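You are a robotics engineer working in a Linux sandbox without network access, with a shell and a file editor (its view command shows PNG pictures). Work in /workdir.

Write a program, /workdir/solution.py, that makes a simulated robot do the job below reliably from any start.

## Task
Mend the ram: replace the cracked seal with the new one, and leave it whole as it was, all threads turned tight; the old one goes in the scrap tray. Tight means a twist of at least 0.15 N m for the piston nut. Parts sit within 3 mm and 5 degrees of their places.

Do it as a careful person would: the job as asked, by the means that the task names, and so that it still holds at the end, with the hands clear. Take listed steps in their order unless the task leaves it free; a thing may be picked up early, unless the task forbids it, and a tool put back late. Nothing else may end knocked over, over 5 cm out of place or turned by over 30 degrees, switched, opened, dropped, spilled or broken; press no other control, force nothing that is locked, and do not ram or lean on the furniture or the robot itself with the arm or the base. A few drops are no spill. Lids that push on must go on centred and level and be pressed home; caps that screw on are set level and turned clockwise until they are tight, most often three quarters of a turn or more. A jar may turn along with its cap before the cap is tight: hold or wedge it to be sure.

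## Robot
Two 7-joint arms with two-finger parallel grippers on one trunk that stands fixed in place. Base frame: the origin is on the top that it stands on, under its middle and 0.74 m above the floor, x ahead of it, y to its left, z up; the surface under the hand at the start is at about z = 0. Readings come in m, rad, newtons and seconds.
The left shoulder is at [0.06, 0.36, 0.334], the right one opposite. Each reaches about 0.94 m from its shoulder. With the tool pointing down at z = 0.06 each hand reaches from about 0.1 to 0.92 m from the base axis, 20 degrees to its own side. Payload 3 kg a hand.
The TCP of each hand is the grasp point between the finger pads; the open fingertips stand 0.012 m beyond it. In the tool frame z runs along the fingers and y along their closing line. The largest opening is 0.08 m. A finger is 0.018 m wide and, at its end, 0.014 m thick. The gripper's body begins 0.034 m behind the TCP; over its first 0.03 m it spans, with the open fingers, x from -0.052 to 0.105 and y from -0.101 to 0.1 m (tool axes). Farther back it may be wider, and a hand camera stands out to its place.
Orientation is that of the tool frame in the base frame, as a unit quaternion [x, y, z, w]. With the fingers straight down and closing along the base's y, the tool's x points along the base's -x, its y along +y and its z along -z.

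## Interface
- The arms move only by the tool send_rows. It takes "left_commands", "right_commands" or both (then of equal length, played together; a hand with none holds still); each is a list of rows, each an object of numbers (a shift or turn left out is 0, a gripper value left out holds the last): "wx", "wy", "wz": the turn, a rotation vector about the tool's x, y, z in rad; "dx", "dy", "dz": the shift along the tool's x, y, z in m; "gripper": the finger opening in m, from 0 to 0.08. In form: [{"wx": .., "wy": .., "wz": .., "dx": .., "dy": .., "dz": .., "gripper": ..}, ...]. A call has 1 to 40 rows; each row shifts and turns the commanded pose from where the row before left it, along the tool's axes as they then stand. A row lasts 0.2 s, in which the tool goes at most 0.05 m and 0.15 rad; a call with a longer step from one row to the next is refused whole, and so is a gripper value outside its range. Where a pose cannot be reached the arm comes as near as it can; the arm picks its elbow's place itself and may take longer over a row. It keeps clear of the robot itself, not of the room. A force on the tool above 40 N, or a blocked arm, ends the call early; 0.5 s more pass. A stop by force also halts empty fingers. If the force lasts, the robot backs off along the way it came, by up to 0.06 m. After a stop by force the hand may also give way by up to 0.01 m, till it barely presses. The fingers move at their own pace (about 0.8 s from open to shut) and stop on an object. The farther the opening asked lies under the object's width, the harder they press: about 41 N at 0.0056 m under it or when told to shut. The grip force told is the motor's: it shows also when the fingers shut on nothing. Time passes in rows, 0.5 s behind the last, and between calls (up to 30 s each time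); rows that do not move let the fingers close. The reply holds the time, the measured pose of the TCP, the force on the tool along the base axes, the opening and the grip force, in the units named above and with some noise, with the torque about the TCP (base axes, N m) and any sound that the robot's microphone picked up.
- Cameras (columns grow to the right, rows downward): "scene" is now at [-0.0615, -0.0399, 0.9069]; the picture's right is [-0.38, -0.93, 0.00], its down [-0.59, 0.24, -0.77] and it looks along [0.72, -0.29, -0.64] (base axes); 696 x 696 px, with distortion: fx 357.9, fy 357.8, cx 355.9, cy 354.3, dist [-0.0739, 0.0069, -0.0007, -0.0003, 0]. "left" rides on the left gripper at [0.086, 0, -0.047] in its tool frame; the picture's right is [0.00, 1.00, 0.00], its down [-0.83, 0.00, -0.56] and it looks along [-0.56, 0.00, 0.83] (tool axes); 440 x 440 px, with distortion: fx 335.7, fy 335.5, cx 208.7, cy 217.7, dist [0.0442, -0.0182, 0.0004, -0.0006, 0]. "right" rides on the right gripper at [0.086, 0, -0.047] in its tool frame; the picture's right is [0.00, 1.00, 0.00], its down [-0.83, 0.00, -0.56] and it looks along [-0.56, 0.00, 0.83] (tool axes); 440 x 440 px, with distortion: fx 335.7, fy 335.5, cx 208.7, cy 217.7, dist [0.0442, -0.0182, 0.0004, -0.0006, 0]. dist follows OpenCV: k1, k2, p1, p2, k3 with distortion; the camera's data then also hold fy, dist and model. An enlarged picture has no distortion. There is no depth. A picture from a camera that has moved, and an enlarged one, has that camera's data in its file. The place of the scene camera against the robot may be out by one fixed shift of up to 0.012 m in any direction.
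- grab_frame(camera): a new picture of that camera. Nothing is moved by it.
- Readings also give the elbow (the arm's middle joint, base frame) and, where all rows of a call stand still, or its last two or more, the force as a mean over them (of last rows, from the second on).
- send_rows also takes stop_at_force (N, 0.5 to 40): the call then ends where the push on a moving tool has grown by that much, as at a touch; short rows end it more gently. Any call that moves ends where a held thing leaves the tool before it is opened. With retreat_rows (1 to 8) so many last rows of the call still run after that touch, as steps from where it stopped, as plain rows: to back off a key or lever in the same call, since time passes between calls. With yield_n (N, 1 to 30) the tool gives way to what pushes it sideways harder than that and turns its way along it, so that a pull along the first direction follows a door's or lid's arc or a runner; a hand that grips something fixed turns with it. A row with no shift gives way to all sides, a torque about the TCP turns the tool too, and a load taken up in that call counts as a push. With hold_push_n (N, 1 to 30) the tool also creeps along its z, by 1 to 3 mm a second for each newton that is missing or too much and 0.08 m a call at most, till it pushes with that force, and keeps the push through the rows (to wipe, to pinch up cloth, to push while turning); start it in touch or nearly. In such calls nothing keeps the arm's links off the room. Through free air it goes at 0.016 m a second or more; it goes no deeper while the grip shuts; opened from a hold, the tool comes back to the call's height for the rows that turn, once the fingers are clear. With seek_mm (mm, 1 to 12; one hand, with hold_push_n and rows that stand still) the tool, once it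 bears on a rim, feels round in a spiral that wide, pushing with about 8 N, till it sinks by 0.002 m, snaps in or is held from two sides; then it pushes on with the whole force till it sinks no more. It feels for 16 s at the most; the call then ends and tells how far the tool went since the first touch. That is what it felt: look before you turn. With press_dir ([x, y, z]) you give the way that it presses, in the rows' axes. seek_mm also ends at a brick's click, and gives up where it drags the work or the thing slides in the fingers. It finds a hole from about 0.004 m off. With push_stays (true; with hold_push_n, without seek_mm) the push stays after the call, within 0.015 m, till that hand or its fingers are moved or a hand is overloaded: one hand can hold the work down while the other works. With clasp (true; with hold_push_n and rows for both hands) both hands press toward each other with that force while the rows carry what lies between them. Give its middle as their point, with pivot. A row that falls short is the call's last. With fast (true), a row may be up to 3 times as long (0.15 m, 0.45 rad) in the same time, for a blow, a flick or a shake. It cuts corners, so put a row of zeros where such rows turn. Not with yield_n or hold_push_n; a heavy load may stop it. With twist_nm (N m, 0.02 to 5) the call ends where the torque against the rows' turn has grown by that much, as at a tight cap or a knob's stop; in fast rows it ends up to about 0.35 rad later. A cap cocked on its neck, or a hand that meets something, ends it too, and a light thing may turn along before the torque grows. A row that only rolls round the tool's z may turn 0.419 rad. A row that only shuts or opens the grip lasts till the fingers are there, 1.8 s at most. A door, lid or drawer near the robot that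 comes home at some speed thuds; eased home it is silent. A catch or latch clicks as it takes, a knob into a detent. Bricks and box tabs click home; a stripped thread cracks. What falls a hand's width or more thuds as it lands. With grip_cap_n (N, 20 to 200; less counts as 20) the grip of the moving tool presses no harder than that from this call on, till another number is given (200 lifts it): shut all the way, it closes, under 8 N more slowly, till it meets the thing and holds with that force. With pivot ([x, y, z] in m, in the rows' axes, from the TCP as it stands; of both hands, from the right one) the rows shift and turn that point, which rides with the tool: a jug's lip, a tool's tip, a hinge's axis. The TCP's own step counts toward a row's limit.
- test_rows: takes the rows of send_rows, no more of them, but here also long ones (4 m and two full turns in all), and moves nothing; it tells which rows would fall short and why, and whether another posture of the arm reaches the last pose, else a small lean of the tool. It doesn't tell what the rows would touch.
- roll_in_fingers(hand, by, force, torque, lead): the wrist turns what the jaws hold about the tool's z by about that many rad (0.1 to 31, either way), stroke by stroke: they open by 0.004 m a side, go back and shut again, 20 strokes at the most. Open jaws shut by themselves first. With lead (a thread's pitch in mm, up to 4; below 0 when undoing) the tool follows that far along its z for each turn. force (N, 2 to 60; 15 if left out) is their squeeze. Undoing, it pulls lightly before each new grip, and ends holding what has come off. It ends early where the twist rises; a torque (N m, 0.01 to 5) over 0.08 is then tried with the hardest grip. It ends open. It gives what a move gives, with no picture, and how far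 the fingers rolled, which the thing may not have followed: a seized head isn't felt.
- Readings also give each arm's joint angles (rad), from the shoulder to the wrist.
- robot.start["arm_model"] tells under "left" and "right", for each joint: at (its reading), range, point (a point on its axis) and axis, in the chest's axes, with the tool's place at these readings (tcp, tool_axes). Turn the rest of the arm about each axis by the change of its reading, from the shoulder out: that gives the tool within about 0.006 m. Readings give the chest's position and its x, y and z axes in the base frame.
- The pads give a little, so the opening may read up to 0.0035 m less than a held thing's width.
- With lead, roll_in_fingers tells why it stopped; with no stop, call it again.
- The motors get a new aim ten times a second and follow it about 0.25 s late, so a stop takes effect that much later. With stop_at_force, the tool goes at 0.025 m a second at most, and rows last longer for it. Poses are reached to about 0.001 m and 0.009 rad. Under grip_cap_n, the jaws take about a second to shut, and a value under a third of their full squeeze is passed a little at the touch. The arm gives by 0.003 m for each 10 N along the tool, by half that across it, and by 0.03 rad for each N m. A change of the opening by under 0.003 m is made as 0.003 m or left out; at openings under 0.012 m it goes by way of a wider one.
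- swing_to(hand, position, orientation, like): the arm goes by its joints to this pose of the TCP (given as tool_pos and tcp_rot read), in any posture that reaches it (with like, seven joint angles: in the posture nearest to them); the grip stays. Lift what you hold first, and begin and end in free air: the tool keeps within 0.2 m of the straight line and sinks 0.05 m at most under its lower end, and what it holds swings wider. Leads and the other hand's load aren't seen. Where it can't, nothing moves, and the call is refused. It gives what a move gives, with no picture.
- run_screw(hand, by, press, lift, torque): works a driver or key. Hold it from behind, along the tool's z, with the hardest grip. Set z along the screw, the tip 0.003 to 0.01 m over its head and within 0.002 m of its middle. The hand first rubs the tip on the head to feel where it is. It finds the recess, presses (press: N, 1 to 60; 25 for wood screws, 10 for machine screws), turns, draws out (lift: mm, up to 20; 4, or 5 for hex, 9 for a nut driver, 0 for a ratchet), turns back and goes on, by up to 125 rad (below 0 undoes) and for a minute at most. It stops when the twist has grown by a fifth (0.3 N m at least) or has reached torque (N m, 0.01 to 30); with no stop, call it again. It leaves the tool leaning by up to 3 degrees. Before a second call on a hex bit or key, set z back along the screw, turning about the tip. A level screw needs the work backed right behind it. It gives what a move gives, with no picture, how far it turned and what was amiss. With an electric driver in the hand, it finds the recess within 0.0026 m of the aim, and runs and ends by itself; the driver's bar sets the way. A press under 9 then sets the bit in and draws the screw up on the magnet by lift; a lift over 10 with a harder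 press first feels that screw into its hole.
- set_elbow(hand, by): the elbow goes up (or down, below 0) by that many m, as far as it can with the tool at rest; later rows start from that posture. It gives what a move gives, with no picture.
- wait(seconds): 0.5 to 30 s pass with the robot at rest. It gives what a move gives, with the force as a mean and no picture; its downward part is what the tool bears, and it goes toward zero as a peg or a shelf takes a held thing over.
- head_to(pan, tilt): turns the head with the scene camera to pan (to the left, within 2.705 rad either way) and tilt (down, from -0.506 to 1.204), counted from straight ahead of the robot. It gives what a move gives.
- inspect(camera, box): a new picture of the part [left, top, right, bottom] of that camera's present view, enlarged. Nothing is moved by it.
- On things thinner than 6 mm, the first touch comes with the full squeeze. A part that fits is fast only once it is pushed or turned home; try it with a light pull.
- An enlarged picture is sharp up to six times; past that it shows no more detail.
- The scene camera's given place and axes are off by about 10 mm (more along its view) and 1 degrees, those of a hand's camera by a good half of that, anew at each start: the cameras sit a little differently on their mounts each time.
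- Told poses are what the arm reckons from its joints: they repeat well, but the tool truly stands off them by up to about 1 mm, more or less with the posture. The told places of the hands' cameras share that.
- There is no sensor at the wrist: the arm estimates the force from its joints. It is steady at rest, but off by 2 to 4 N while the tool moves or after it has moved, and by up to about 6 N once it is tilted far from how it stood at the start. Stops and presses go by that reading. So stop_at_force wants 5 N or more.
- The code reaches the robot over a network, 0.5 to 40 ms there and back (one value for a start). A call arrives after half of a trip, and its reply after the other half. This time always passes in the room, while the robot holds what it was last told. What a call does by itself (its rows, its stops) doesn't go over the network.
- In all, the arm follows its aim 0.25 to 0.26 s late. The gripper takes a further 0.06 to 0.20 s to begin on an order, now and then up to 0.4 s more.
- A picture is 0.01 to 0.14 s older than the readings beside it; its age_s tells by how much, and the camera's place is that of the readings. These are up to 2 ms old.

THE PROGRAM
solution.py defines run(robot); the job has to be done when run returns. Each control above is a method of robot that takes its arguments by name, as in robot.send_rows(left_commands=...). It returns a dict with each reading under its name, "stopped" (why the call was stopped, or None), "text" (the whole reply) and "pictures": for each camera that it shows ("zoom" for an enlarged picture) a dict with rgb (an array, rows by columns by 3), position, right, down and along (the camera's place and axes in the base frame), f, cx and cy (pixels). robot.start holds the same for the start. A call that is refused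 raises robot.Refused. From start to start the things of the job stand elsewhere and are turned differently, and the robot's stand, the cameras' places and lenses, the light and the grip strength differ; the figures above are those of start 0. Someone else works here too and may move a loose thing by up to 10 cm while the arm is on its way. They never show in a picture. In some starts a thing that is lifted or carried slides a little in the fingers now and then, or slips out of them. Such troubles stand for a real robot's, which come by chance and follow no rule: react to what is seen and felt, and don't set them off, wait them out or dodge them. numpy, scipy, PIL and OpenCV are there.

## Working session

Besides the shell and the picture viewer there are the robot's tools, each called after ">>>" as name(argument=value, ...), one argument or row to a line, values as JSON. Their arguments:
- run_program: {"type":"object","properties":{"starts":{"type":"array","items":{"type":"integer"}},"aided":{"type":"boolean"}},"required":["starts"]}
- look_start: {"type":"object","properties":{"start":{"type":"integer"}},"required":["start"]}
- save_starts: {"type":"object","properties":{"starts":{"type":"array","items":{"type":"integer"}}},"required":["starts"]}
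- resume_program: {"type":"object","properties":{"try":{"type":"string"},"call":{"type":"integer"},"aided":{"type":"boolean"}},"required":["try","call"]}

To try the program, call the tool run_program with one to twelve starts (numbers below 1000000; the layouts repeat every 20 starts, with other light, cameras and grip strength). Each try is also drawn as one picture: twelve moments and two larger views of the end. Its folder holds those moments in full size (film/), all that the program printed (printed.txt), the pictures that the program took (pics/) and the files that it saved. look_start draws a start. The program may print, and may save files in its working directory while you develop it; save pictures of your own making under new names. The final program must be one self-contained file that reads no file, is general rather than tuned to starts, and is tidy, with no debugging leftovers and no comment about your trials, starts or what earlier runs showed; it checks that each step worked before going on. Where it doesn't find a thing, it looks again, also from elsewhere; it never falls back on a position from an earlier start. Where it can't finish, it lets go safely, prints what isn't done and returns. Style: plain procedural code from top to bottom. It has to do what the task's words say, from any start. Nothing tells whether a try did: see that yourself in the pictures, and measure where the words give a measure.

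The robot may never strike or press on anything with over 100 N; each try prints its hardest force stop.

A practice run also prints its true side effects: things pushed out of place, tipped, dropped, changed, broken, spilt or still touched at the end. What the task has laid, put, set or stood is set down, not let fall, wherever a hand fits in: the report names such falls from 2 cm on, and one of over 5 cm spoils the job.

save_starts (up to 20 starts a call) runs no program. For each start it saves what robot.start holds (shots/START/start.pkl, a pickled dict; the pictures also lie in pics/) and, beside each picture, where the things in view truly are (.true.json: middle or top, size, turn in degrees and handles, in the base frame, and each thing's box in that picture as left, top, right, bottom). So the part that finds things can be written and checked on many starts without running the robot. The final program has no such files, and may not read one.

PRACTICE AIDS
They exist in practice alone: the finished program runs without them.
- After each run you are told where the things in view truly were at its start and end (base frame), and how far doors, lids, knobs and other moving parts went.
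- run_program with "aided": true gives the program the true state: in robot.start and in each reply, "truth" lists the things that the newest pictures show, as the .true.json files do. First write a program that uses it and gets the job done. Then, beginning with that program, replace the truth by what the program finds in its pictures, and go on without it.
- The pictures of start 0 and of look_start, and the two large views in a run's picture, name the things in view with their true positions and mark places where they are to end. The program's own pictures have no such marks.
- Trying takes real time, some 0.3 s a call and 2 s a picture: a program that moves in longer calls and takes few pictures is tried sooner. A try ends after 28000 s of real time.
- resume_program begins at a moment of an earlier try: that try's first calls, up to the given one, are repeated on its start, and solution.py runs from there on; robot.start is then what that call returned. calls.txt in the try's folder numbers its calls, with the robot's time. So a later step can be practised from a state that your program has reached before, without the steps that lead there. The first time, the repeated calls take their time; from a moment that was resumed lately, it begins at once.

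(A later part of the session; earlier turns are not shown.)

```bash
cd /workdir && cat dev/src/70_job.py; cat dev/hooks.py; cat dev/mk.sh dev/ed.py dev/lg.sh dev/ev.sh
```

```text
# ---------------------------------------------------------------- stripping the piston

def lean_for(name):
    return 0.0 if name == NUT else LEAN


def push_for(name):
    return 30 if name == NEW_SEAL else 10


def clearing(name):
    """How far a part has to rise from its seat to be well clear of the rod."""
    return UP * (ROD_TOP + 0.012 - PARTS[name]['seat'])


def rod_ways(name, hand, leans=None):
    places, axes = grips(name, seated(name, ARMS[hand]['ram']), leans or [lean_for(name)])
    return approaches(hand, places, axes, clearing(name), gape_for(name), bench_solids(('stack',)))


def choose_hands():
    """Gives the nut and the rings each to the hand that gets at them more easily."""
    for names in ([NUT], [NEW_SEAL, *RINGS]):
        costs = {hand: sum(([way['cost'] for way in rod_ways(name, hand)] + [20.0] * 3)[2] for name in names[:2]) for hand in OTHER}
        STATE['hand'].update(dict.fromkeys(names, min(costs, key=costs.get)))


def over_rod(name):
    """Takes the open hand over a part on the rod; tells the approach, a view from there and the ram's pose in that."""
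    hand = STATE['hand'][name]
    middle = (ARMS[hand]['low'][6] + ARMS[hand]['high'][6]) / 2
    ways = sorted(rod_ways(name, hand), key=lambda way: way['cost'] + abs(way['there'][6] - middle) * (name == NUT))
    way = first_reached(ways)
    if way is None:
        raise Unfinished(f'no way to the {name} is free')
    return way, *aim_at_rod(way)


def aim_at_rod(way):
    """From the start of an approach, looks at the ram and corrects the approach; tells the view and the ram's pose."""
    hand = way['hand']
    view = picture(hand)
    ram = find_rod(view)
    way['pose'] = shifted(way['pose'], ram[0] - ARMS[hand]['ram'][0])
    move(hand, shifted(way['pose'], way['away']))
    return view, ram


def press_on(hand, name, force):
    """Presses two fingertips on a ring on the rod; tells how far above its seat it is (below zero where it is not there)."""
    place, axes = pose_of(hand)
    place[2] = fingertips(axes, LEAN, PARTS[name]['seat'] + PARTS[name]['height'])[2]
    if pose_of(hand)[0][2] < place[2] + 0.008:
        settle(hand, (place + UP * 0.009, axes), 0.001)
    open_to(hand, max(width_of(name) - 0.01, 0.02))
    settle(hand, (place * (1, 1, 0) + UP * pose_of(hand)[0][2], axes), 0.0005)
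    above = bear_down(hand, pose_of(hand)[0][2] - place[2], force)
    move(hand, (place + clearing(name), axes), 0.015)
    return above


def recover(name, near):
    """Finds a part that has got away near a place, on the rod or on the bench."""
    LYING.pop(name, None)
    for hand in OTHER:
        open_to(hand, 0.08)
    if np.linalg.norm((near - FIXED['ram'][0])[:2]) < 0.1:
        way, view, ram = over_rod(name)
        if name == NUT:
            STATE['above'] = -np.inf if find_nut(view, ram) is None else THREAD_TURNS * PITCH
        else:
            STATE['above'] = press_on(way['hand'], name, push_for(name))
        if STATE['above'] > -0.0018:
            STATE['on rod'].append(name)
            return
    STATE['above'] = 0.0
    search(name, near)


def draw_off(name):
    """Lifts a loose ring off the rod, from its seat or from where it has caught above that."""
    way, _, ram = over_rod(name)
    hand, top, above = way['hand'], shifted(way['pose'], way['away']), UP * STATE['above'] * (STATE['above'] > 0.0018)
    if above.any():
        open_to(hand, 0.08)
    if close_on(hand, name, shifted(seated(name, ram), above), shifted(way['pose'], above), anyhow=above.any()):
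        move(hand, top, 0.01, stop_at_force=15)
        if pose_of(hand)[0][2] < top[0][2] - 0.005:
            if still_holds(hand):
                move(hand, way['pose'], 0.01, stop_at_force=10)
            open_to(hand, gape_for(name))
    move(hand, top, 0.02)
    return hand


def grip_nut():
    """Shuts the fingers on two flats of the nut on the rod; tells the approach, and how far above its seat they have it."""
    way, view, ram = over_rod(NUT)
    seat, nut = seated(NUT, ram), find_nut(view, ram)
    nut = nut or seat
    rise = min(nut[0][2] - seat[0][2], THREAD_TURNS * PITCH) * (nut[0][2] > seat[0][2] + 0.003)
    grip = way['pose'][0] + UP * rise, turned(UP * wrapped(bearing(nut[1][:, 0]) - bearing(ram[1][:, 0]), np.pi / 3)) @ way['pose'][1]
    move(way['hand'], (way['pose'][0] + way['away'], grip[1]))
    for more in (0.0, 0.003, 0.006):
        if close_on(way['hand'], NUT, shifted(seat, UP * (rise + more)), shifted(grip, UP * more)):
            break
    return way, rise + more


def leave_nut(way):
    """Takes the hand up from the thread and rolls its wrist back."""
    hand = way['hand']
    lift(hand, (way['pose'][0] + way['away'] - pose_of(hand)[0])[2], 0.005, stop_at_force=15)
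    unwind(hand, way['before'])


def unscrew(name):
    """Turns the nut off its thread and lifts it."""
    way, _ = grip_nut()
    hand = way['hand']
    for _ in range(6 * still_holds(hand)):
        call('roll_in_fingers', hand=hand, by=-25.0, force=30, torque=1.0, lead=-1000 * PITCH)
        if opening_of(hand) < NUT_FLATS + 0.004 and STATE['readings'][hand + '_grasp_force'] > 8:
            send(hand, [{'gripper': 0.0}])
            break
    else:
        open_to(hand, gape_for(name))
    leave_nut(way)
    return hand


def holding_ways(hand):
    """Ways to hold the piston body down by its flange, coming in from the side."""
    ways = []
    for lean, height in ((np.radians(70), 0.05), (np.radians(76), 0.053)):
        axes = pointing(circle_of(24), lean)
        ways += approaches(hand, ARMS[hand]['ram'][0] + fingertips(axes, lean, height), axes,
                           UP * 0.015 - 0.07 * heading(circle_of(24)), 0.07, bench_solids(('stack',)))
    return ways


def pulling_pairs():
    """Pairs of a way to hold the body and a way to grip the old seal that leave each other room."""
    pairs = []
    for holder in OTHER:
        pulls = rod_ways(OLD_SEAL, OTHER[holder], [LEAN, np.radians(58)])
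        for holding in holding_ways(holder) if pulls else []:
            facing_it = [pull for pull in pulls if pull['pose'][1][:, 1] @ holding['pose'][1][:, 1] < -0.8]
            for pull in facing_it:
                place, axes = pull['pose']
                body = hand_boxes(holding['pose']) + finger_boxes(holding['pose'], 0.05)
                hands = hand_room(place + np.linspace(0, 1, 6)[:, None] * pull['away'], np.tile(axes, (6, 1, 1)), gape_for(OLD_SEAL), body)
                arms = min(arm_room(pull['hand'], np.array([pull['there'], pull['before']]), (), holding[key]).min() for key in ('there', 'before'))
                cost = holding['cost'] + pull['cost'] + 3 * tightness(3 * hands.min() - 0.009) + tightness(arms)
                pairs += [dict(cost=cost, holding=holding, pull=pull)] * bool(np.isfinite(cost))
    return easiest_first(pairs)


def pull_off(name):
    """Draws the tight seal off the piston body while the other hand holds that down."""
    for pair in pulling_pairs()[:6]:
        holding, way = pair['holding'], pair['pull']
        holder, hand = holding['hand'], way['hand']
        open_to(hand, gape_for(name))
        if first_reached([holding]) and stand_off(way):
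            break
    else:
        raise Unfinished('the hands cannot both get at the piston')
    _, ram = aim_at_rod(way)
    if move(holder, holding['pose'], 0.01, stop_at_force=12):
        settle(holder, holding['pose'])
        send(holder, [{'gripper': 0.0}])
        if abs(opening_of(holder) - 0.048) < 0.004 and close_on(hand, name, seated(name, ram), way['pose']):
            lift(hand, HUB_TOP + 0.008 - PARTS[name]['seat'], 0.003)
            if still_holds(hand) and held_pose(hand)[0][2] < HUB_TOP:
                open_to(hand, gape_for(name))
    move(hand, shifted(way['pose'], way['away']), 0.015)
    open_to(holder, 0.07)
    move(holder, shifted(holding['pose'], holding['away']), 0.02)
    rest(holder)
    return hand


def strip(name):
    """Takes the topmost part off the rod and lays it on the bench."""
    for _ in range(6):
        tight = name in (OLD_SEAL, NEW_SEAL) and STATE['above'] < 0.015
        hand = (unscrew if name == NUT else pull_off if tight else draw_off)(name)
        STATE['on rod'].remove(name)
        STATE['above'] = 0.0
        if not (still_holds(hand) and park(hand, tray_grip() if name == OLD_SEAL else None)):
            recover(name, pose_of(hand)[0])
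        for _ in range(3):
            if name in LYING and np.linalg.norm(LYING[name][0] - FIXED['ram'][0]) < 0.13:
                shift(name)
        if name in LYING:
            return
    raise Unfinished(f'the {name} does not come off')


# ---------------------------------------------------------------- the scrap tray

def tray_places():
    """Places for the old seal in the tray, and what it costs to let go a little above the floor."""
    tray = FIXED['tray']
    places = np.concatenate([patch((-0.025, 0, 0.025), (-0.012, 0, 0.012), rise) for rise in (0, 0.008)])
    return tray[0] + places @ tray[1].T + UP * TRAY_FLOOR, 250 * places[:, 2]


def tray_grip():
    """The hand and the lean with which the old seal is best set into the tray."""
    if 'tray' not in FIXED:
        raise Unfinished('the scrap tray is not to be seen')
    costs, (spots, extra) = {}, tray_places()
    for hand, lean in itertools.product(OTHER, np.radians((0, 16, 32))):
        places, axes = grips(OLD_SEAL, (UP * PARTS[OLD_SEAL]['height'] / 2, FIXED['tray'][1]), [lean])
        cost = postures(hand, (spots[:, None] + places).reshape(-1, 3), np.tile(axes, (len(spots), 1, 1)),
                        width_of(OLD_SEAL) + 0.008, bench_solids((OLD_SEAL,)))[1]
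        costs[hand, lean] = np.minimum(np.sort(cost + np.repeat(extra, len(places)))[:4], 20).sum()
    return min(costs, key=costs.get)


def in_tray():
    return OLD_SEAL in LYING and (np.abs((LYING[OLD_SEAL][0] - FIXED['tray'][0]) @ FIXED['tray'][1]) < (0.05, 0.035, 0.02)).all()


def over_tray(hand):
    """Brings the held seal over the tray, as a last look finds that; tells the way down, or None."""
    for _ in range(4):
        (spots, extra), turns = tray_places(), FIXED['tray'][1] @ turned(UP * circle_of(24)[:, None])
        way = first_reached(approaches(hand, *laying(hand, spots, turns), UP * 0.09, width_of(OLD_SEAL) + 0.008, bench_solids(), np.repeat(extra, len(turns))))
        if way is None:
            return None
        view, known = picture(hand), FIXED['tray']
        view['screens'] += part_solids(OLD_SEAL, held_pose(hand))
        quality, tray = sight(view, 'tray', known, 0.03, 0.15)
        if quality < 0.6:
            map_bench()
            continue
        FIXED['tray'] = tray
        if np.linalg.norm(tray[0] - known[0]) + 0.05 * np.linalg.norm(turn_of(tray[1].T @ known[1])) < 0.004:
            return way
    return None


def scrap_old_seal():
    for _ in range(5):
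        hand, lean = tray_grip()
        if not fetch(OLD_SEAL, hand, lean):
            strip(OLD_SEAL)
            continue
        way = over_tray(hand)
        if not (set_down(way, TRAY_FLOOR) if way else still_holds(hand) and park(hand)):
            recover(OLD_SEAL, pose_of(hand)[0])
        if in_tray():
            return
    raise Unfinished('the cracked seal is not in the scrap tray')


# ---------------------------------------------------------------- building it up again

def line_up(hand, name):
    """Brings the held part level and right over the rod or the hub, by sight; tells whether it is."""
    height = (HUB_TOP + 0.02 if goes_on_hub(name) else ROD_TOP + 0.008) + PARTS[name]['height'] / 2
    for _ in range(4):
        view = picture(hand)
        quality, pose = find_held(view, name, held_pose(hand))
        if quality < 0.45 or tilt_of(pose[1]) > 0.2:
            return False
        place, axes = pose_of(hand)
        ARMS[hand]['holds'] = name, ((pose[0] - place) @ axes, axes.T @ pose[1])
        screens = part_solids(name, pose)
        middle = (find_hub(view, name, screens) if goes_on_hub(name) else find_rod(view, screens))[0]
        goal = carrying(hand, middle + UP * height, facing(pose[1][:, 2]).T @ pose[1])
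        if move(hand, goal, 0.01, stop_at_force=12):
            settle(hand, goal, 0.0002)
        if not still_holds(hand):
            return False
        if np.linalg.norm((goal[0] - place) * (1, 1, 0.25)) < 0.0015:
            break
    return True


def thread_on(hand, name, height, force):
    """Lowers the held part till its middle is at a height; tells whether it went over the end of the rod or the hub."""
    entry = (HUB_TOP if goes_on_hub(name) else ROD_TOP) + PARTS[name]['height'] / 2 - height
    for feel in (False, True, True):
        if feel:
            send(hand, [{}] * 3, hold_push_n=max(force, 8), seek_mm=3, press_dir=(-UP @ pose_of(hand)[1]).tolist())
        short = bear_down(hand, held_pose(hand)[0][2] - height, force) if still_holds(hand) else np.inf
        if short < 0.45 * entry or not still_holds(hand):
            return still_holds(hand)
    return False


def tighten(hand):
    """Turns the gripped nut on till its flats lever the jaws apart, which takes twice the twist that is asked for."""
    narrowest = opening_of(hand)
    for _ in range(16):
        send(hand, [{'wz': 0.03}] * 3)
        narrowest = min(narrowest, opening_of(hand))
        if opening_of(hand) > narrowest + 0.001:
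            return True
    return False


def screw_tight(way):
    """Runs the nut down from the start of its thread; tells whether it is tight on the washer."""
    hand = way['hand']
    for strokes in (3, 1, 1, 1):
        for _ in range(strokes):
            if call('roll_in_fingers', hand=hand, by=14.0, force=20, torque=0.25, lead=1000 * PITCH)['stopped']:
                break
        open_to(hand, gape_for(NUT))
        leave_nut(way)
        way, rise = grip_nut()
        tight = still_holds(hand) and not rise and tighten(hand)
        if tight or not still_holds(hand):
            break
    open_to(hand, gape_for(NUT))
    leave_nut(way)
    return tight


def put_on(name):
    """Brings the held part to its seat and lets go; tells whether it sits there."""
    hand, ram = STATE['hand'][name], ARMS[STATE['hand'][name]]['ram']
    seat = seated(name, ram)[0] + UP * THREAD_TURNS * PITCH * (name == NUT)
    turns = ram[1] @ turned(UP * circle_of(6 if name == NUT else 24)[:, None])
    away = clearing(name) + seated(name, ram)[0] - seat
    way = first_reached(approaches(hand, *carrying(hand, seat, turns), away, gape_for(name), bench_solids(('stack',))))
    if way is None:
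        return False
    top = pose_of(hand)
    if not (line_up(hand, name) and thread_on(hand, name, seat[2], push_for(name) if name == NEW_SEAL else 5)):
        if not still_holds(hand):
            open_to(hand, gape_for(name))
        lift(hand, top[0][2] + 0.006 - pose_of(hand)[0][2], 0.01)
        return False
    if name == NUT:
        return screw_tight(way)
    open_to(hand, gape_for(name))
    return abs(press_on(hand, name, push_for(name))) < 0.0018


def mount(name):
    """Takes a part from the bench to its seat."""
    hand = STATE['hand'][name]
    for _ in range(6):
        if fetch(name, hand, lean_for(name)):
            if put_on(name):
                STATE['on rod'].append(name)
                return
            if not (still_holds(hand) and park(hand)):
                recover(name, pose_of(hand)[0])
        if name in STATE['on rod']:
            if STATE['above'] < 0.0018:
                return
            strip(name)
    raise Unfinished(f'the {name} does not go onto its seat')


def lay_ready(name):
    """Sees to it that a part lies where its hand can take it, and that nothing is put in the way."""
    for _ in range(8):
        ways = square_ways(name, STATE['hand'][name], LEAN) if name in LYING else []
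        if ways and ways[0]['cost'] < 5:
            STATE['kept free'] = hand_boxes(ways[0]['pose']) + finger_boxes(ways[0]['pose'], 0.08)
            return
        shift(name, (STATE['hand'][name], LEAN))


def check_tray():
    place = LYING[OLD_SEAL][0]
    quality, LYING[OLD_SEAL] = look_closely(OLD_SEAL, place)
    if quality < 0.65:
        search(OLD_SEAL, place)
    if not in_tray():
        map_bench()
    if not in_tray():
        scrap_old_seal()


def let_go():
    for hand in OTHER:
        try:
            if still_holds(hand):
                park(hand)
            open_to(hand, 0.08)
            rest(hand)
        except (Unfinished, STATE['robot'].Refused):
            print(f'The {hand} hand stays where it is.')


def run(robot):
    STATE.update({'robot': robot, 'readings': robot.start, 'on rod': [NUT, *RINGS, OLD_SEAL], 'hand': {},
                  'above': 0.0, 'kept free': [], 'random': np.random.default_rng(0)})
    MOUNT.update({camera: np.zeros(6) for camera in ('scene', *OTHER)})
    for hand in OTHER:
        load_arm(hand, robot.start)
    try:
        survey()
        choose_hands()
        lay_ready(NEW_SEAL)
        for name in [NUT, *RINGS, OLD_SEAL]:
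            strip(name)
        scrap_old_seal()
        for name in [NEW_SEAL, *RINGS[::-1], NUT]:
            mount(name)
        check_tray()
        print('The ram is whole again, with the new seal; the cracked one lies in the scrap tray.')
    except (Unfinished, robot.Refused) as reason:
        print(f'Not done: {reason}.')
    let_go()


# ======== development hooks
import pickle, builtins, time, traceback
np.set_printoptions(precision=4, suppress=True, linewidth=200)
DEV = dict(n=0, truth={}, t0=time.time())
def log(*a):
    with open('log.txt', 'a') as f: builtins.print(f"[{STATE.get('readings',{}).get('time',0):6.1f}]", *a, file=f)
def note(*a): log(*a)
_call = call
class TimeUp(Exception): pass
def call(control, **arguments):
    if time.time() - DEV['t0'] > DEV.get('limit', 3600): raise TimeUp()
    try: r = _call(control, **arguments)
    except STATE['robot'].Refused as e:
        log('REFUSED', control, str(e)[:200]); raise
    DEV['calls'] = DEV.get('calls', 0) + 1
    for t in r.get('truth', []):
        if t['name'] in ('guide ring', 'backing ring') and 0.065 < t['centre'][2] < 0.083 and 'ram' in FIXED and np.linalg.norm(np.array(t['centre'][:2]) - FIXED['ram'][0][:2]) < 0.02: continue
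        DEV['truth'][t['name']] = t
    DEV['last truth'] = r.get('truth', [])
    extra = ' | '.join(l for l in r['text'].split('\n') if l.startswith(('stopped', 'heard', 'fingers', 'strokes')) or 'short' in l)
    if control == 'roll_in_fingers':
        h = arguments['hand']; extra += f" p{pose_of(h)[0]} q7 {joints_of(h)[6]:.2f} op{opening_of(h)} " + true_of(NUT)
    if extra: log(f"   #{DEV['calls']} {control}: {extra[:330]}")
    return r
_view_of = view_of
def view_of(camera, shot):
    import sys
    DEV['n'] += 1; v = _view_of(camera, shot); f = sys._getframe(2); tag = f.f_code.co_name
    if tag in ('look_round', 'close_up'): tag = f.f_back.f_code.co_name
    tag = tag.strip('<>')
    v['n'] = DEV['n']
    pickle.dump(dict(pic=shot, cam=camera, r={k: x for k, x in STATE['readings'].items() if k != 'pictures'}, truth=DEV.get('last truth', []),
                     FIXED=FIXED, LYING=LYING, MOUNT=MOUNT, WOOD=WOOD, ARMS=ARMS, STATE={k: x for k, x in STATE.items() if k not in ('robot', 'readings', 'first view', 'random')}),
                open(f"s{DEV['n']:03d}_{tag}.pkl", 'wb'))
    return v
def brief(x):
    if isinstance(x, (bool, np.bool_, str, int, type(None))): return str(x)
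    if isinstance(x, (float, np.floating)): return f'{x:.4f}'
    if isinstance(x, np.ndarray): return str(x) if x.shape == (3,) else (f'tilt{np.degrees(tilt_of(x)):.0f}' if x.shape == (3, 3) else '')
    if isinstance(x, dict): return (f"<{x['hand']} c{x['cost']:.1f} az{np.degrees(bearing(x['pose'][1][:,0])):.0f} l{np.degrees(np.arccos(np.clip(-x['pose'][1][2,2],-1,1))):.0f} {x['pose'][0]}>" if 'away' in x else f"#{x['n']}" if 'n' in x else '')
    if isinstance(x, (list, tuple)): return '(' + ' '.join(brief(y) for y in x[:2]) + (f' ..{len(x)})' if len(x) > 2 else ')')
    return ''
def true_of(name):
    t = DEV['truth'].get(name)
    return f"TRUE {t['centre']} y{t['yaw']} t{t.get('tilt')}" if t and 'centre' in t else ''
DEV['depth'] = 0
def traced(name, enter=False):
    f = globals()[name]
    def g(*a, **k):
        if enter: log(' ' * DEV['depth'] + name, *[brief(x) for x in a], f"@{DEV.get('calls', 0)}")
        t = time.time(); DEV['depth'] += 1
        try: r = f(*a, **k)
        finally: DEV['depth'] -= 1
        part = [x for x in a if isinstance(x, str) and x in PARTS]; hand = [x for x in a if isinstance(x, str) and x in OTHER]
        if hand and not part and ARMS[hand[0]]['holds']: part = [ARMS[hand[0]]['holds'][0]]
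        rd = STATE['readings']
        log(' ' * DEV['depth'] + name, *([] if enter else [brief(x) for x in a[:3]]), '->', brief(r), true_of(part[0]) if part else '',
            f"p{pose_of(hand[0])[0]} op{opening_of(hand[0])} F{rd[hand[0] + '_contact_force']}" if hand else '', f'{time.time()-t:.0f}s' if time.time() - t > 3 else '')
        return r
    globals()[name] = g
for _n in ('swing', 'find_flat', 'find_lying', 'find_held', 'find_nut', 'close_on', 'bear_down', 'press_on', 'tighten', 'grip_nut', 'first_reached', 'set_down', 'spot', 'calibrate', 'tray_grip', 'thread_on', 'line_up', 'screw_tight', 'look_closely'): traced(_n)
for _n in ('survey', 'strip', 'mount', 'scrap_old_seal', 'search', 'recover', 'shift', 'pick', 'park', 'put_on', 'pull_off', 'over_tray'): traced(_n, True)
_travel = travel
def travel(hand, goal, joints):
    r = _travel(hand, goal, joints)
    if not r: log(' ' * DEV['depth'] + 'TRAVEL FAILED', hand, goal[0], joints, 'at', pose_of(hand)[0], joints_of(hand))
    return r
_run = run
def run(robot):
    try: _run(robot)
    except Exception:
        log(traceback.format_exc()); builtins.print(traceback.format_exc()[-600:])
    log('END', f'{time.time()-DEV["t0"]:.0f}s real', DEV.get('calls'), 'calls', DEV['n'], 'pictures', f'{time.process_time():.0f}s cpu', __import__('resource').getrusage(0).ru_maxrss // 1024, 'MB')
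import os, re
DEV['rng'] = np.random.default_rng(); DEV['limit'] = 9000
DEV['dropped'] = {}
_run_along = run_along
def run_along(hand, poses):
    load = ARMS[hand]['holds']
    if DEV.get('drop') and load and len(poses) > 5:
        key = load[0], OLD_SEAL in LYING and in_tray()
        if DEV['dropped'].get(key, 0) < 1 and DEV['rng'].random() < DEV['drop']:
            DEV['dropped'][key] = 1
            rows = rows_through(poses); k = int(DEV['rng'].integers(1, len(rows) - 1))
            rows = rows[:k + 3]; rows[k]['gripper'] = min(0.08, opening_of(hand) + 0.012)
            send(hand, rows); send(hand, [{'gripper': 0.0}]); log('DROP', load[0], 'at', poses[k][0], true_of(load[0]))
            return False
    return _run_along(hand, poses)
#!/bin/bash
# mk.sh [final|dev] extra...
cd /workdir/dev; m=$1; shift
if [ $m = final ]; then cat src/*.py > ../solution.py; else cat src/*.py hooks.py "$@" > ../solution.py; fi
python -m py_compile ../solution.py && wc -l ../solution.py; rm -rf ../__pycache__
def sub(f,a,b,n=1):
    f='/workdir/dev/src/'+f if '/' not in f else f
    import glob
    f=glob.glob(f+'*')[0]
    s=open(f).read(); assert s.count(a)>=1,(f,a)
    assert n==0 or s.count(a)==1,('ambiguous',f,a)
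    open(f,'w').write(s.replace(a,b))
#!/bin/bash
# lg.sh run from-regex [lines] [width]
awk -v p="$2" 'f||$0~p{f=1;print}' /workdir/runs/$1/log.txt | grep -v 'swing .*0.1153\|swing .*0.1154' | sed -e 's/; the commanded pose now.*//; s/the force on the tool changed by as much as was asked/force/; s/  */ /g' | head -${3:-60} | cut -c1-${4:-200}
#!/bin/bash
# ev.sh run : the events of a run
grep -E 'DROP|left the tool|recover .*->|search .*->|search ->|recover ->|look_closely|shift [a-z]|press_on .*-> (-0.00[2-9]|0.00[2-9]|-?0.0[1-9])|put_on -> False|TRAVEL|REFUSED|pick -> None' /workdir/runs/$1/log.txt | sed -e 's/  */ /g; s/send_rows.*left the tool.*/NATURAL/; s/ p\[.*//; s/ [0-9]*s$//; s/\(\.[0-9][0-9][0-9]\)[0-9]/\1/g; s/\[ /[/g; s/TRAVEL FAILED.*/TF/' | grep -v 'search ->\|TF$' | cut -c1-${2:-150}
```

```bash
cd /workdir && for s in 3 8 9 13 16 18; do echo "=== $s"; dev/ev.sh 024_start$s 140 | tail -14; tail -4 runs/024_start$s/printed.txt | cut -c1-200; done
```

```text
=== 3
[521.5] recover -> None TRUE [0.29, -0.2, 0.112] y-88.0 t0
[607.4] DROP backing ring at [0.290 -0.196 0.21 ] TRUE [0.29, -0.201, 0.103] y-92.0 t13
[632.8] look_closely backing ring [0.261 0.072 0.007 ] -> (0.000 None) TRUE [0.29, -0.201, 0.103] y-92.0 t13
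[649.6] look_closely backing ring [-0.188 -0.787 0.007 ] -> (0.664 ([-0.209 -0.777 0.025] tilt90)) TRUE [0.29, -0.201, 0.103] y-92.0 t13
[685.2] look_closely backing ring [0.333 -0.220 0.007 ] -> (0.647 ([0.316 -0.191 0.025] tilt90)) TRUE [0.29, -0.201, 0.103] y-92.0 t13
[700.1] look_closely backing ring [0.379 -0.244 0.007 ] -> (0.534 ([0.424 -0.257 0.025] tilt90)) TRUE [0.29, -0.201, 0.103] y-92.0 t13
[700.1] recover -> None TRUE [0.29, -0.201, 0.103] y-92.0 t13
[799.5] look_closely cracked seal [0.269 0.144 0.007 ] -> (0.122 ([0.255 0.098 0.034] tilt54)) TRUE [0.271, 0.148, 0.005] y66.0 t0
[810.8] look_closely cracked seal [0.261 0.066 0.007 ] -> (0.562 ([0.249 0.024 0.025] tilt90)) TRUE [0.271, 0.148, 0.005] y66.0 t0
[838.7] look_closely cracked seal [0.338 -0.222 0.007 ] -> (0.000 None) TRUE [0.271, 0.148, 0.005] y66.0 t0
[864.6] look_closely cracked seal [0.271 0.145 0. ] -> (0.117 ([0.255 0.099 0.034] tilt56)) TRUE [0.271, 0.148, 0.005] y66.0 t0
[878.8] look_closely cracked seal [0.210 0.021 0.025] -> (0.590 ([0.238 0.008 0.025] tilt90)) TRUE [0.271, 0.148, 0.005] y66.0 t0
[916.3] look_closely cracked seal [0.244 -0.007 0.025] -> (0.582 ([0.217 0.017 0.036] tilt90)) TRUE [0.271, 0.148, 0.005] y66.0 t0
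[963.7] look_closely cracked seal [0.231 -0.001 0.025] -> (0.535 ([0.200 -0.010 0.025] tilt90)) TRUE [0.271, 0.148, 0.005] y66.0 t0
Not done: the cracked seal is not to be found.
=== 8
[762.4] recover -> None TRUE [0.342, -0.096, 0.005] y-112.0 t0
[762.4] shift new seal (right 0.837) @426
[861.8] DROP backing ring at [0.279 -0.218 0.197] TRUE [0.272, -0.216, 0.105] y-98.0 t26
[861.8] put_on -> False TRUE [0.272, -0.216, 0.105] y-98.0 t26
[882.7] recover -> None TRUE [0.273, -0.212, 0.105] y-95.0 t28
[955.2] put_on -> False TRUE [0.279, -0.216, 0.192] y-48.0 t1
[959.6] DROP guide ring at [0.320 -0.382 0.203] TRUE [0.317, -0.407, 0.004] y-83.0 t0
[981.0] look_closely guide ring [0.315 -0.413 0.007 ] -> (0.967 ([0.318 -0.406 0.004] tilt0)) TRUE [0.317, -0.407, 0.004] y-83.0 t0
[981.0] recover -> None TRUE [0.317, -0.407, 0.004] y-83.0 t0
[1064.9] put_on -> False TRUE [0.282, -0.212, 0.197] y25.0 t6
[1145.9] put_on -> False TRUE [0.275, -0.219, 0.194] y40.0 t0
[1227.0] put_on -> False TRUE [0.275, -0.219, 0.193] y41.0 t1
[1309.2] put_on -> False TRUE [0.271, -0.216, 0.193] y26.0 t1
[1390.6] put_on -> False TRUE [0.275, -0.215, 0.195] y27.0 t1
Not done: the guide ring does not go onto its seat.
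=== 9
[181.8] shift new seal (left 0.837) @124
[210.4] look_closely new seal [0.104 -0.007 0.007 ] -> (0.895 ([0.097 -0.005 0.005 ] tilt0)) TRUE [0.096, -0.004, 0.005] y-144.0 t180
[210.4] pick -> None TRUE [0.096, -0.004, 0.005] y-144.0 t180
[210.4] shift new seal (left 0.837) @145
[492.4] #227 NATURAL
[515.4] look_closely cushion sleeve [0.397 0.018 0.007 ] -> (0.601 ([0.400 0.019 0.01 ] tilt0)) TRUE [0.402, 0.021, 0.013] y-68.0 t90
[539.1] look_closely cushion sleeve [0.329 -0.216 0.007 ] -> (0.000 None) TRUE [0.402, 0.021, 0.013] y-68.0 t90
[547.9] look_closely cushion sleeve [0.374 -0.244 0.007 ] -> (0.000 None) TRUE [0.402, 0.021, 0.013] y-68.0 t90
[568.2] look_closely cushion sleeve [0.422 0.031 0. ] -> (0.814 ([0.399 0.026 0.010] tilt90)) TRUE [0.402, 0.021, 0.013] y-68.0 t90
[568.2] recover -> None TRUE [0.402, 0.021, 0.013] y-68.0 t90
[604.6] DROP buffer ring at [0.444 0.009 0.26 ] TRUE [0.47, 0.045, 0.005] y-34.0 t0
[627.5] look_closely buffer ring [0.463 0.042 0.007 ] -> (0.984 ([0.470 0.044 0.004] tilt0)) TRUE [0.47, 0.045, 0.005] y-34.0 t0
[627.5] recover -> None TRUE [0.47, 0.045, 0.005] y-34.0 t0
[804.8] DROP cracked seal at [0.293 -0.201 0.21 ] TRUE [0.292, -0.205, 0.105] y-95.0 t36
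    hand = STATE['hand'][name]
           ~~~~~~~~~~~~~^^^^^^
KeyError: 'cracked seal'

=== 13
[668.2] DROP guide ring at [0.421 -0.182 0.123] TRUE [0.427, -0.176, 0.004] y3.0 t0
[690.5] look_closely guide ring [0.426 -0.179 0.007 ] -> (0.964 ([0.426 -0.177 0.004 ] tilt0)) TRUE [0.427, -0.176, 0.004] y3.0 t0
[690.5] recover -> None TRUE [0.427, -0.176, 0.004] y3.0 t0
[829.2] DROP cracked seal at [0.730 -0.172 0.073] TRUE [0.734, -0.158, 0.005] y-37.0 t0
[853.7] look_closely cracked seal [0.734 -0.153 0.007 ] -> (0.921 ([0.733 -0.158 0.005 ] tilt0)) TRUE [0.734, -0.158, 0.005] y-37.0 t0
[853.7] recover -> None TRUE [0.734, -0.158, 0.005] y-37.0 t0
[880.9] look_closely cracked seal [0.69 -0.209 0.007] -> (0.924 ([0.688 -0.204 0.005 ] tilt0)) TRUE [0.689, -0.204, 0.005] y-36.0 t0
[880.9] pick -> None TRUE [0.689, -0.204, 0.005] y-36.0 t0
[1065.0] DROP piston plate at [0.541 -0.184 0.21 ] TRUE [0.541, -0.176, 0.005] y9.0 t0
[1065.0] put_on -> False TRUE [0.541, -0.176, 0.005] y9.0 t0
[1082.4] press_on right piston plate 10 -> -0.003 TRUE [0.541, -0.176, 0.005] y9.0 t0
[1104.4] look_closely piston plate [0.535 -0.174 0.007 ] -> (0.934 ([0.540 -0.177 0.005 ] tilt0)) TRUE [0.541, -0.176, 0.005] y9.0 t0
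[1104.4] recover -> None TRUE [0.541, -0.176, 0.005] y9.0 t0
[1159.5] shift buffer ring (right 0.837) @660
Not done: the buffer ring lies where no hand can grip it.
=== 16
[119.3] look_closely new seal [0.173 0.010 0.010] -> (0.966 ([0.170 0.009 0.013] tilt18)) TRUE [0.171, 0.009, 0.013] y-69.0 t18
[119.3] shift new seal (left 0.837) @78
[637.5] DROP cracked seal at [0.334 0.452 0.33 ] TRUE [0.638, 0.625, -0.661] y156.0 t64
[658.1] look_closely cracked seal [0.172 0.01 0.007 ] -> (0.631 ([0.169 -0.034 0.025] tilt90)) TRUE [0.638, 0.625, -0.661] y156.0 t64
[682.9] look_closely cracked seal [0.206 -0.132 0.007 ] -> (0.573 ([0.195 -0.161 0.025] tilt90)) TRUE [0.638, 0.625, -0.661] y156.0 t64
[704.4] look_closely cracked seal [0.476 -0.357 0.007 ] -> (0.202 ([0.496 -0.356 0.025] tilt90)) TRUE [0.638, 0.625, -0.661] y156.0 t64
[726.4] look_closely cracked seal [0.326 -0.165 0.007 ] -> (0.000 None) TRUE [0.638, 0.625, -0.661] y156.0 t64
[740.3] look_closely cracked seal [0.336 0.452 0. ] -> (0.000 None) TRUE [0.638, 0.625, -0.661] y156.0 t64
[790.0] look_closely cracked seal [0.363 0.526 0.025] -> (0.249 ([0.319 0.549 0.025] tilt90)) TRUE [0.638, 0.625, -0.661] y156.0 t64
[842.3] look_closely cracked seal [0.214 -0.065 0.025] -> (0.622 ([0.202 -0.064 0.025] tilt90)) TRUE [0.638, 0.625, -0.661] y156.0 t64
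Not done: the cracked seal is not to be found.
=== 18
[172.8] look_closely new seal [0.423 0.070 0.007 ] -> (0.935 ([0.418 0.079 0.005 ] tilt0)) TRUE [0.419, 0.078, 0.005] y107.0 t180
[172.8] recover -> None TRUE [0.419, 0.078, 0.005] y107.0 t180
[172.8] shift new seal (right 0.837) @106
[399.4] DROP piston nut at [0.289 0.099 0.195] TRUE [0.29, 0.1, 0.168] y-64.0 t0
[406.0] recover -> None TRUE [0.29, 0.1, 0.168] y-64.0 t0
[548.6] #189 NATURAL
[563.0] recover -> None TRUE [0.29, 0.1, 0.148] y-90.0 t0
[638.4] DROP buffer ring at [0.302 -0.180 0.165] TRUE [0.298, -0.179, 0.005] y-90.0 t0
[664.8] look_closely buffer ring [0.292 -0.177 0.007 ] -> (0.966 ([0.298 -0.178 0.004] tilt0)) TRUE [0.298, -0.179, 0.005] y-90.0 t0
[664.8] recover -> None TRUE [0.298, -0.179, 0.005] y-90.0 t0
[701.3] DROP piston plate at [0.294 0.166 0.197] TRUE [0.298, 0.204, 0.005] y-106.0 t0
[727.7] look_closely piston plate [0.297 0.203 0.007 ] -> (0.966 ([0.297 0.205 0.005 ] tilt0)) TRUE [0.298, 0.204, 0.005] y-106.0 t0
[727.7] recover -> None TRUE [0.298, 0.204, 0.005] y-106.0 t0
[727.7] shift piston plate @316
Not done: the piston plate lies where no hand can grip it.
```

```bash
cd /workdir && for d in runs/02[0-4]_start*; do n=$(grep -c 'left the tool' $d/log.txt); echo "$d $n"; grep -A2 'left the tool' $d/log.txt | sed -e 's/  */ /g; s/send_rows.*left the tool.*/NATURAL/' | cut -c1-210; done 2>/dev/null | head -120
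```

```text
runs/020_start1 0
runs/020_start2 0
runs/021_start0 0
runs/021_start21 0
runs/021_start42 0
runs/022_start0 2
[ 324.5] #90 NATURAL
[ 324.5] TRAVEL FAILED left [0.66 0.0607 0.0648] [ 0.463 0.7341 0. 1.7116 0. 0.6959 -1.1089] at [0.6616 0.0601 0.1672] [ 0.562 0.559 -0.115 1.716 0.087 0.867 -1.171]
[ 324.5] first_reached (<left c1.4 az90 l0 [0.66 0.0607 0.0148]> <left c1.4 az120 l0 [0.6596 0.0606 0.0148]> ..337) -> None 3s
--
[ 968.8] #360 NATURAL
[ 968.8] TRAVEL FAILED left [ 0.5482 -0.0629 0.197 ] [ 0.9091 0.7672 0.0008 1.3305 -0.6367 1.6219 -0.7625] at [ 0.5172 -0.1853 0.1716] [ 1.007 0.853 0.089 1.274 -0.871 1.414 -0.955]
[ 968.8] first_reached (<left c0.1 az75 l48 [ 0.5482 -0.0629 0.098 ]> <left c0.1 az60 l48 [ 0.5475 -0.0626 0.098 ]> ..20) -> None 
runs/022_start1 0
runs/022_start11 3
[ 303.1] #87 NATURAL
[ 305.6] recover piston nut [ 0.2762 -0.1486 0.1957] @88
[ 311.5] first_reached (<left c0.1 az45 l0 [ 0.2767 -0.1486 0.1655]> <left c0.2 az105 l0 [ 0.2767 -0.1486 0.1655]> ..6) 0.0330 -> <left c0.1 az45 l0 [ 0.2767 -0.1486 0.1655]> 
--
[ 561.8] #277 swing_to: heard: thud | stopped (left hand): the held thing left the tool; the commanded pose is now the measured one
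[ 561.8] swing left ([0.3316 0.2293 0.35 ] tilt48) -> False TRUE [0.226, -0.089, 0.015] y-72.0 t25 p[0.2727 0.0394 0.4288] op0.0 F[0.5, 0.6, -0.6] 
[ 564.0] swing left ([0.4893 0.173 0.5284] tilt2) -> True TRUE [0.22, -0.083, 0.011] y-67.0 t20 p[0.4891 0.1723 0.5284] op0.0 F[-0.1, -0.1, -0.6] 
--
[ 818.7] #415 NATURAL
[ 818.7] TRAVEL FAILED right [-0.242 -0.0326 0.0718] [ 2.184 0.4086 0.3845 2.4027 -1.3204 1.0811 -0.3947] at [ 0.1298 -0.0074 0.2893] [ 1.084 -0.747 0.244 2.96 0.965 0.656 1.705]
[ 818.7] first_reached (<right c6.9 az52 l50 [-0.242 -0.0326 0.0218]> <right c7.1 az82 l50 [-0.2404 -0.0332 0.0218]> ..1275) -> None 6s
runs/022_start12 1
[ 500.0] #225 NATURAL
[ 500.0] TRAVEL FAILED left [ 0.3009 -0.1766 0.0667] [ 1.1158 0.5275 -0.0269 2.1508 1.9363 0.5771 0.6059] at [ 0.4301 -0.1146 0.1962] [0.588 0.283 0.223 2.183 1.325 0.66 0.997]
[ 500.0] first_reached (<left c2.4 az-105 l48 [ 0.3009 -0.1766 0.0167]> <left c2.5 az15 l48 [ 0.2966 -0.1509 0.0167]> ..105) -> None 
runs/022_start14 0
runs/022_start4 0
runs/022_start6 0
runs/022_start7 0
runs/023_start0 1
[ 408.4] #152 NATURAL
[ 410.7] recover buffer ring [ 0.5463 -0.0618 0.1977] @154
[ 415.4] first_reached (<left c0.0 az30 l48 [ 0.5465 -0.0614 0.1332]> <left c0.0 az45 l48 [ 0.547 -0.062 0.1332]> ..20) -> <left c0.0 az30 l48 [ 0.5465 -0.0614 0.1332]> 
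runs/023_start1 0
runs/023_start11 1
[ 406.9] #156 NATURAL
[ 406.9] TRAVEL FAILED left [ 0.5977 -0.2399 0.069 ] [ 0.8911 1.0371 0.0263 1.2664 -1.2755 0.6737 -1.2437] at [ 0.5969 -0.241 0.0882] [ 0.759 1.012 0.229 1.286 -1.422 0.77 -1.241]
[ 406.9] first_reached (<left c4.3 az1 l48 [ 0.5977 -0.2399 0.019 ]> <left c4.8 az1 l48 [ 0.5977 -0.2699 0.019 ]> ..13) -> None 5s
runs/023_start12 2
[ 339.7] #91 NATURAL
[ 339.7] TRAVEL FAILED left [0.63 0.06 0.065] [ 0.4845 0.6711 -0.0001 1.8274 -0.0027 0.6489 -1.0823] at [0.6044 0.0205 0.1963] [ 0.661 0.431 -0.115 1.841 0.063 0.873 -0.986]
[ 339.7] first_reached (<left c1.4 az90 l0 [0.63 0.06 0.015]> <left c1.5 az60 l0 [ 0.42 -0.12 0.015]> ..252) -> None 
--
[ 400.4] #126 NATURAL
[ 400.4] TRAVEL FAILED left [ 0.4159 -0.1301 0.0677] [ 1.1294 0.914 0.0033 1.4162 -0.6052 1.5096 -0.5607] at [ 0.4162 -0.1305 0.0687] [ 1.641 1.063 -0.689 1.445 -0.052 1.381 -0.86 ]
[ 400.4] first_reached (<left c2.2 az68 l50 [ 0.4159 -0.1301 0.0177]> <left c2.3 az98 l50 [ 0.4215 -0.1308 0.0177]> ..72) -> None 8s
runs/023_start14 0
runs/023_start4 0
runs/023_start6 4
[ 146.6] #86 NATURAL
[ 146.6] TRAVEL FAILED left [ 0.5407 -0.2096 0.0644] [ 0.8687 0.9577 0.0004 1.293 0.0054 0.8878 -1.7574] at [ 0.5404 -0.2092 0.1195] [ 0.771 0.866 0.133 1.316 -0.112 0.963 -1.705]
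[ 146.6] first_reached (<left c1.7 az30 l0 [ 0.5407 -0.2096 0.0144]> <left c1.7 az30 l0 [ 0.5107 -0.2096 0.0144]> ..346) -> None 5s
--
[ 388.2] #142 NATURAL
[ 390.2] recover thick washer [ 0.5494 -0.0574 0.1964] @144
[ 394.9] first_reached (<right c0.1 az-60 l48 [ 0.5497 -0.0573 0.161 ]> <right c0.1 az-75 l48 [ 0.5504 -0.057 0.161 ]> ..24) -> <right c0.1 az-60 l48 [ 0.5497 -0.0573 0.161 ]> 
--
[ 424.2] #176 NATURAL
[ 424.2] TRAVEL FAILED right [ 0.3869 -0.0592 0.0661] [ 0.9468 0.3188 -0.0219 2.5285 -1.6756 0.7602 -0.3957] at [ 0.3868 -0.059 0.1974] [ 0.424 -0.101 0.497 2.651 -1.356 0.73 -0.82 ]
[ 424.2] first_reached (<right c1.8 az-15 l48 [ 0.3869 -0.0592 0.0161]> <right c1.8 az-75 l48 [ 0.3591 -0.0869 0.0161]> ..233) -> None 3s
--
[ 731.7] #385 NATURAL
[ 731.7] TRAVEL FAILED right [ 0.5531 -0.0619 0.1976] [ 0.3311 0.4679 -0.0102 1.8356 0.7599 1.3688 0.744 ] at [ 0.5527 -0.0649 0.2093] [ 0.583 0.463 -0.304 1.829 0.853 1.45 0.702]
[ 731.7] first_reached (<right c0.2 az135 l48 [ 0.5531 -0.0619 0.0986]> <right c0.2 az150 l48 [ 0.5535 -0.0613 0.0986]> ..24) -> None 4s
runs/023_start7 0
runs/024_start13 0
runs/024_start16 0
runs/024_start18 1
[ 548.6] #189 NATURAL
[ 549.5] recover thick washer [0.2916 0.1031 0.1967] @190
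[ 554.4] first_reached (<right c0.1 az-150 l48 [0.2921 0.1025 0.161 ]> <right c0.1 az-135 l48 [0.2917 0.1031 0.161 ]> ..22) -> <right c0.1 az-150 l48 [0.2921 0.1025 0.161 ]> 
runs/024_start2 0
runs/024_start3 1
[ 380.7] #155 swing_to: heard: thud | stopped (left hand): the held thing left the tool; the commanded pose is now the measured one
[ 380.7] swing left ([ 0.3028 -0.3885 0.0662] tilt132) -> False p[ 0.3709 -0.2475 0.2025] op0.0 F[-1.2, 1.1, -0.6] 8s
[ 380.7] TRAVEL FAILED left [ 0.3028 -0.3885 0.0662] [1.0929 1.1946 0.0075 0.9566 0.9346 1.1611 1.1521] at [ 0.3709 -0.2475 0.2025] [ 0.951 0.716 0.271 1.339 -0.342 1.374 0.236]
runs/024_start8 0
runs/024_start9 1
[ 492.4] #227 NATURAL
[ 492.4] TRAVEL FAILED left [0.4207 0.0327 0.0691] [0.5616 0.3876 0.0035 2.3907 1.5237 0.7811 0.5049] at [0.4225 0.0317 0.0809] [ 0.969 0.389 -0.412 2.396 1.58 0.92 0.525]
[ 492.4] first_reached (<left c2.5 az-105 l48 [0.4207 0.0327 0.0191]> <left c2.7 az-105 l48 [0.4207 0.0627 0.0191]> ..215) -> None 6s
```

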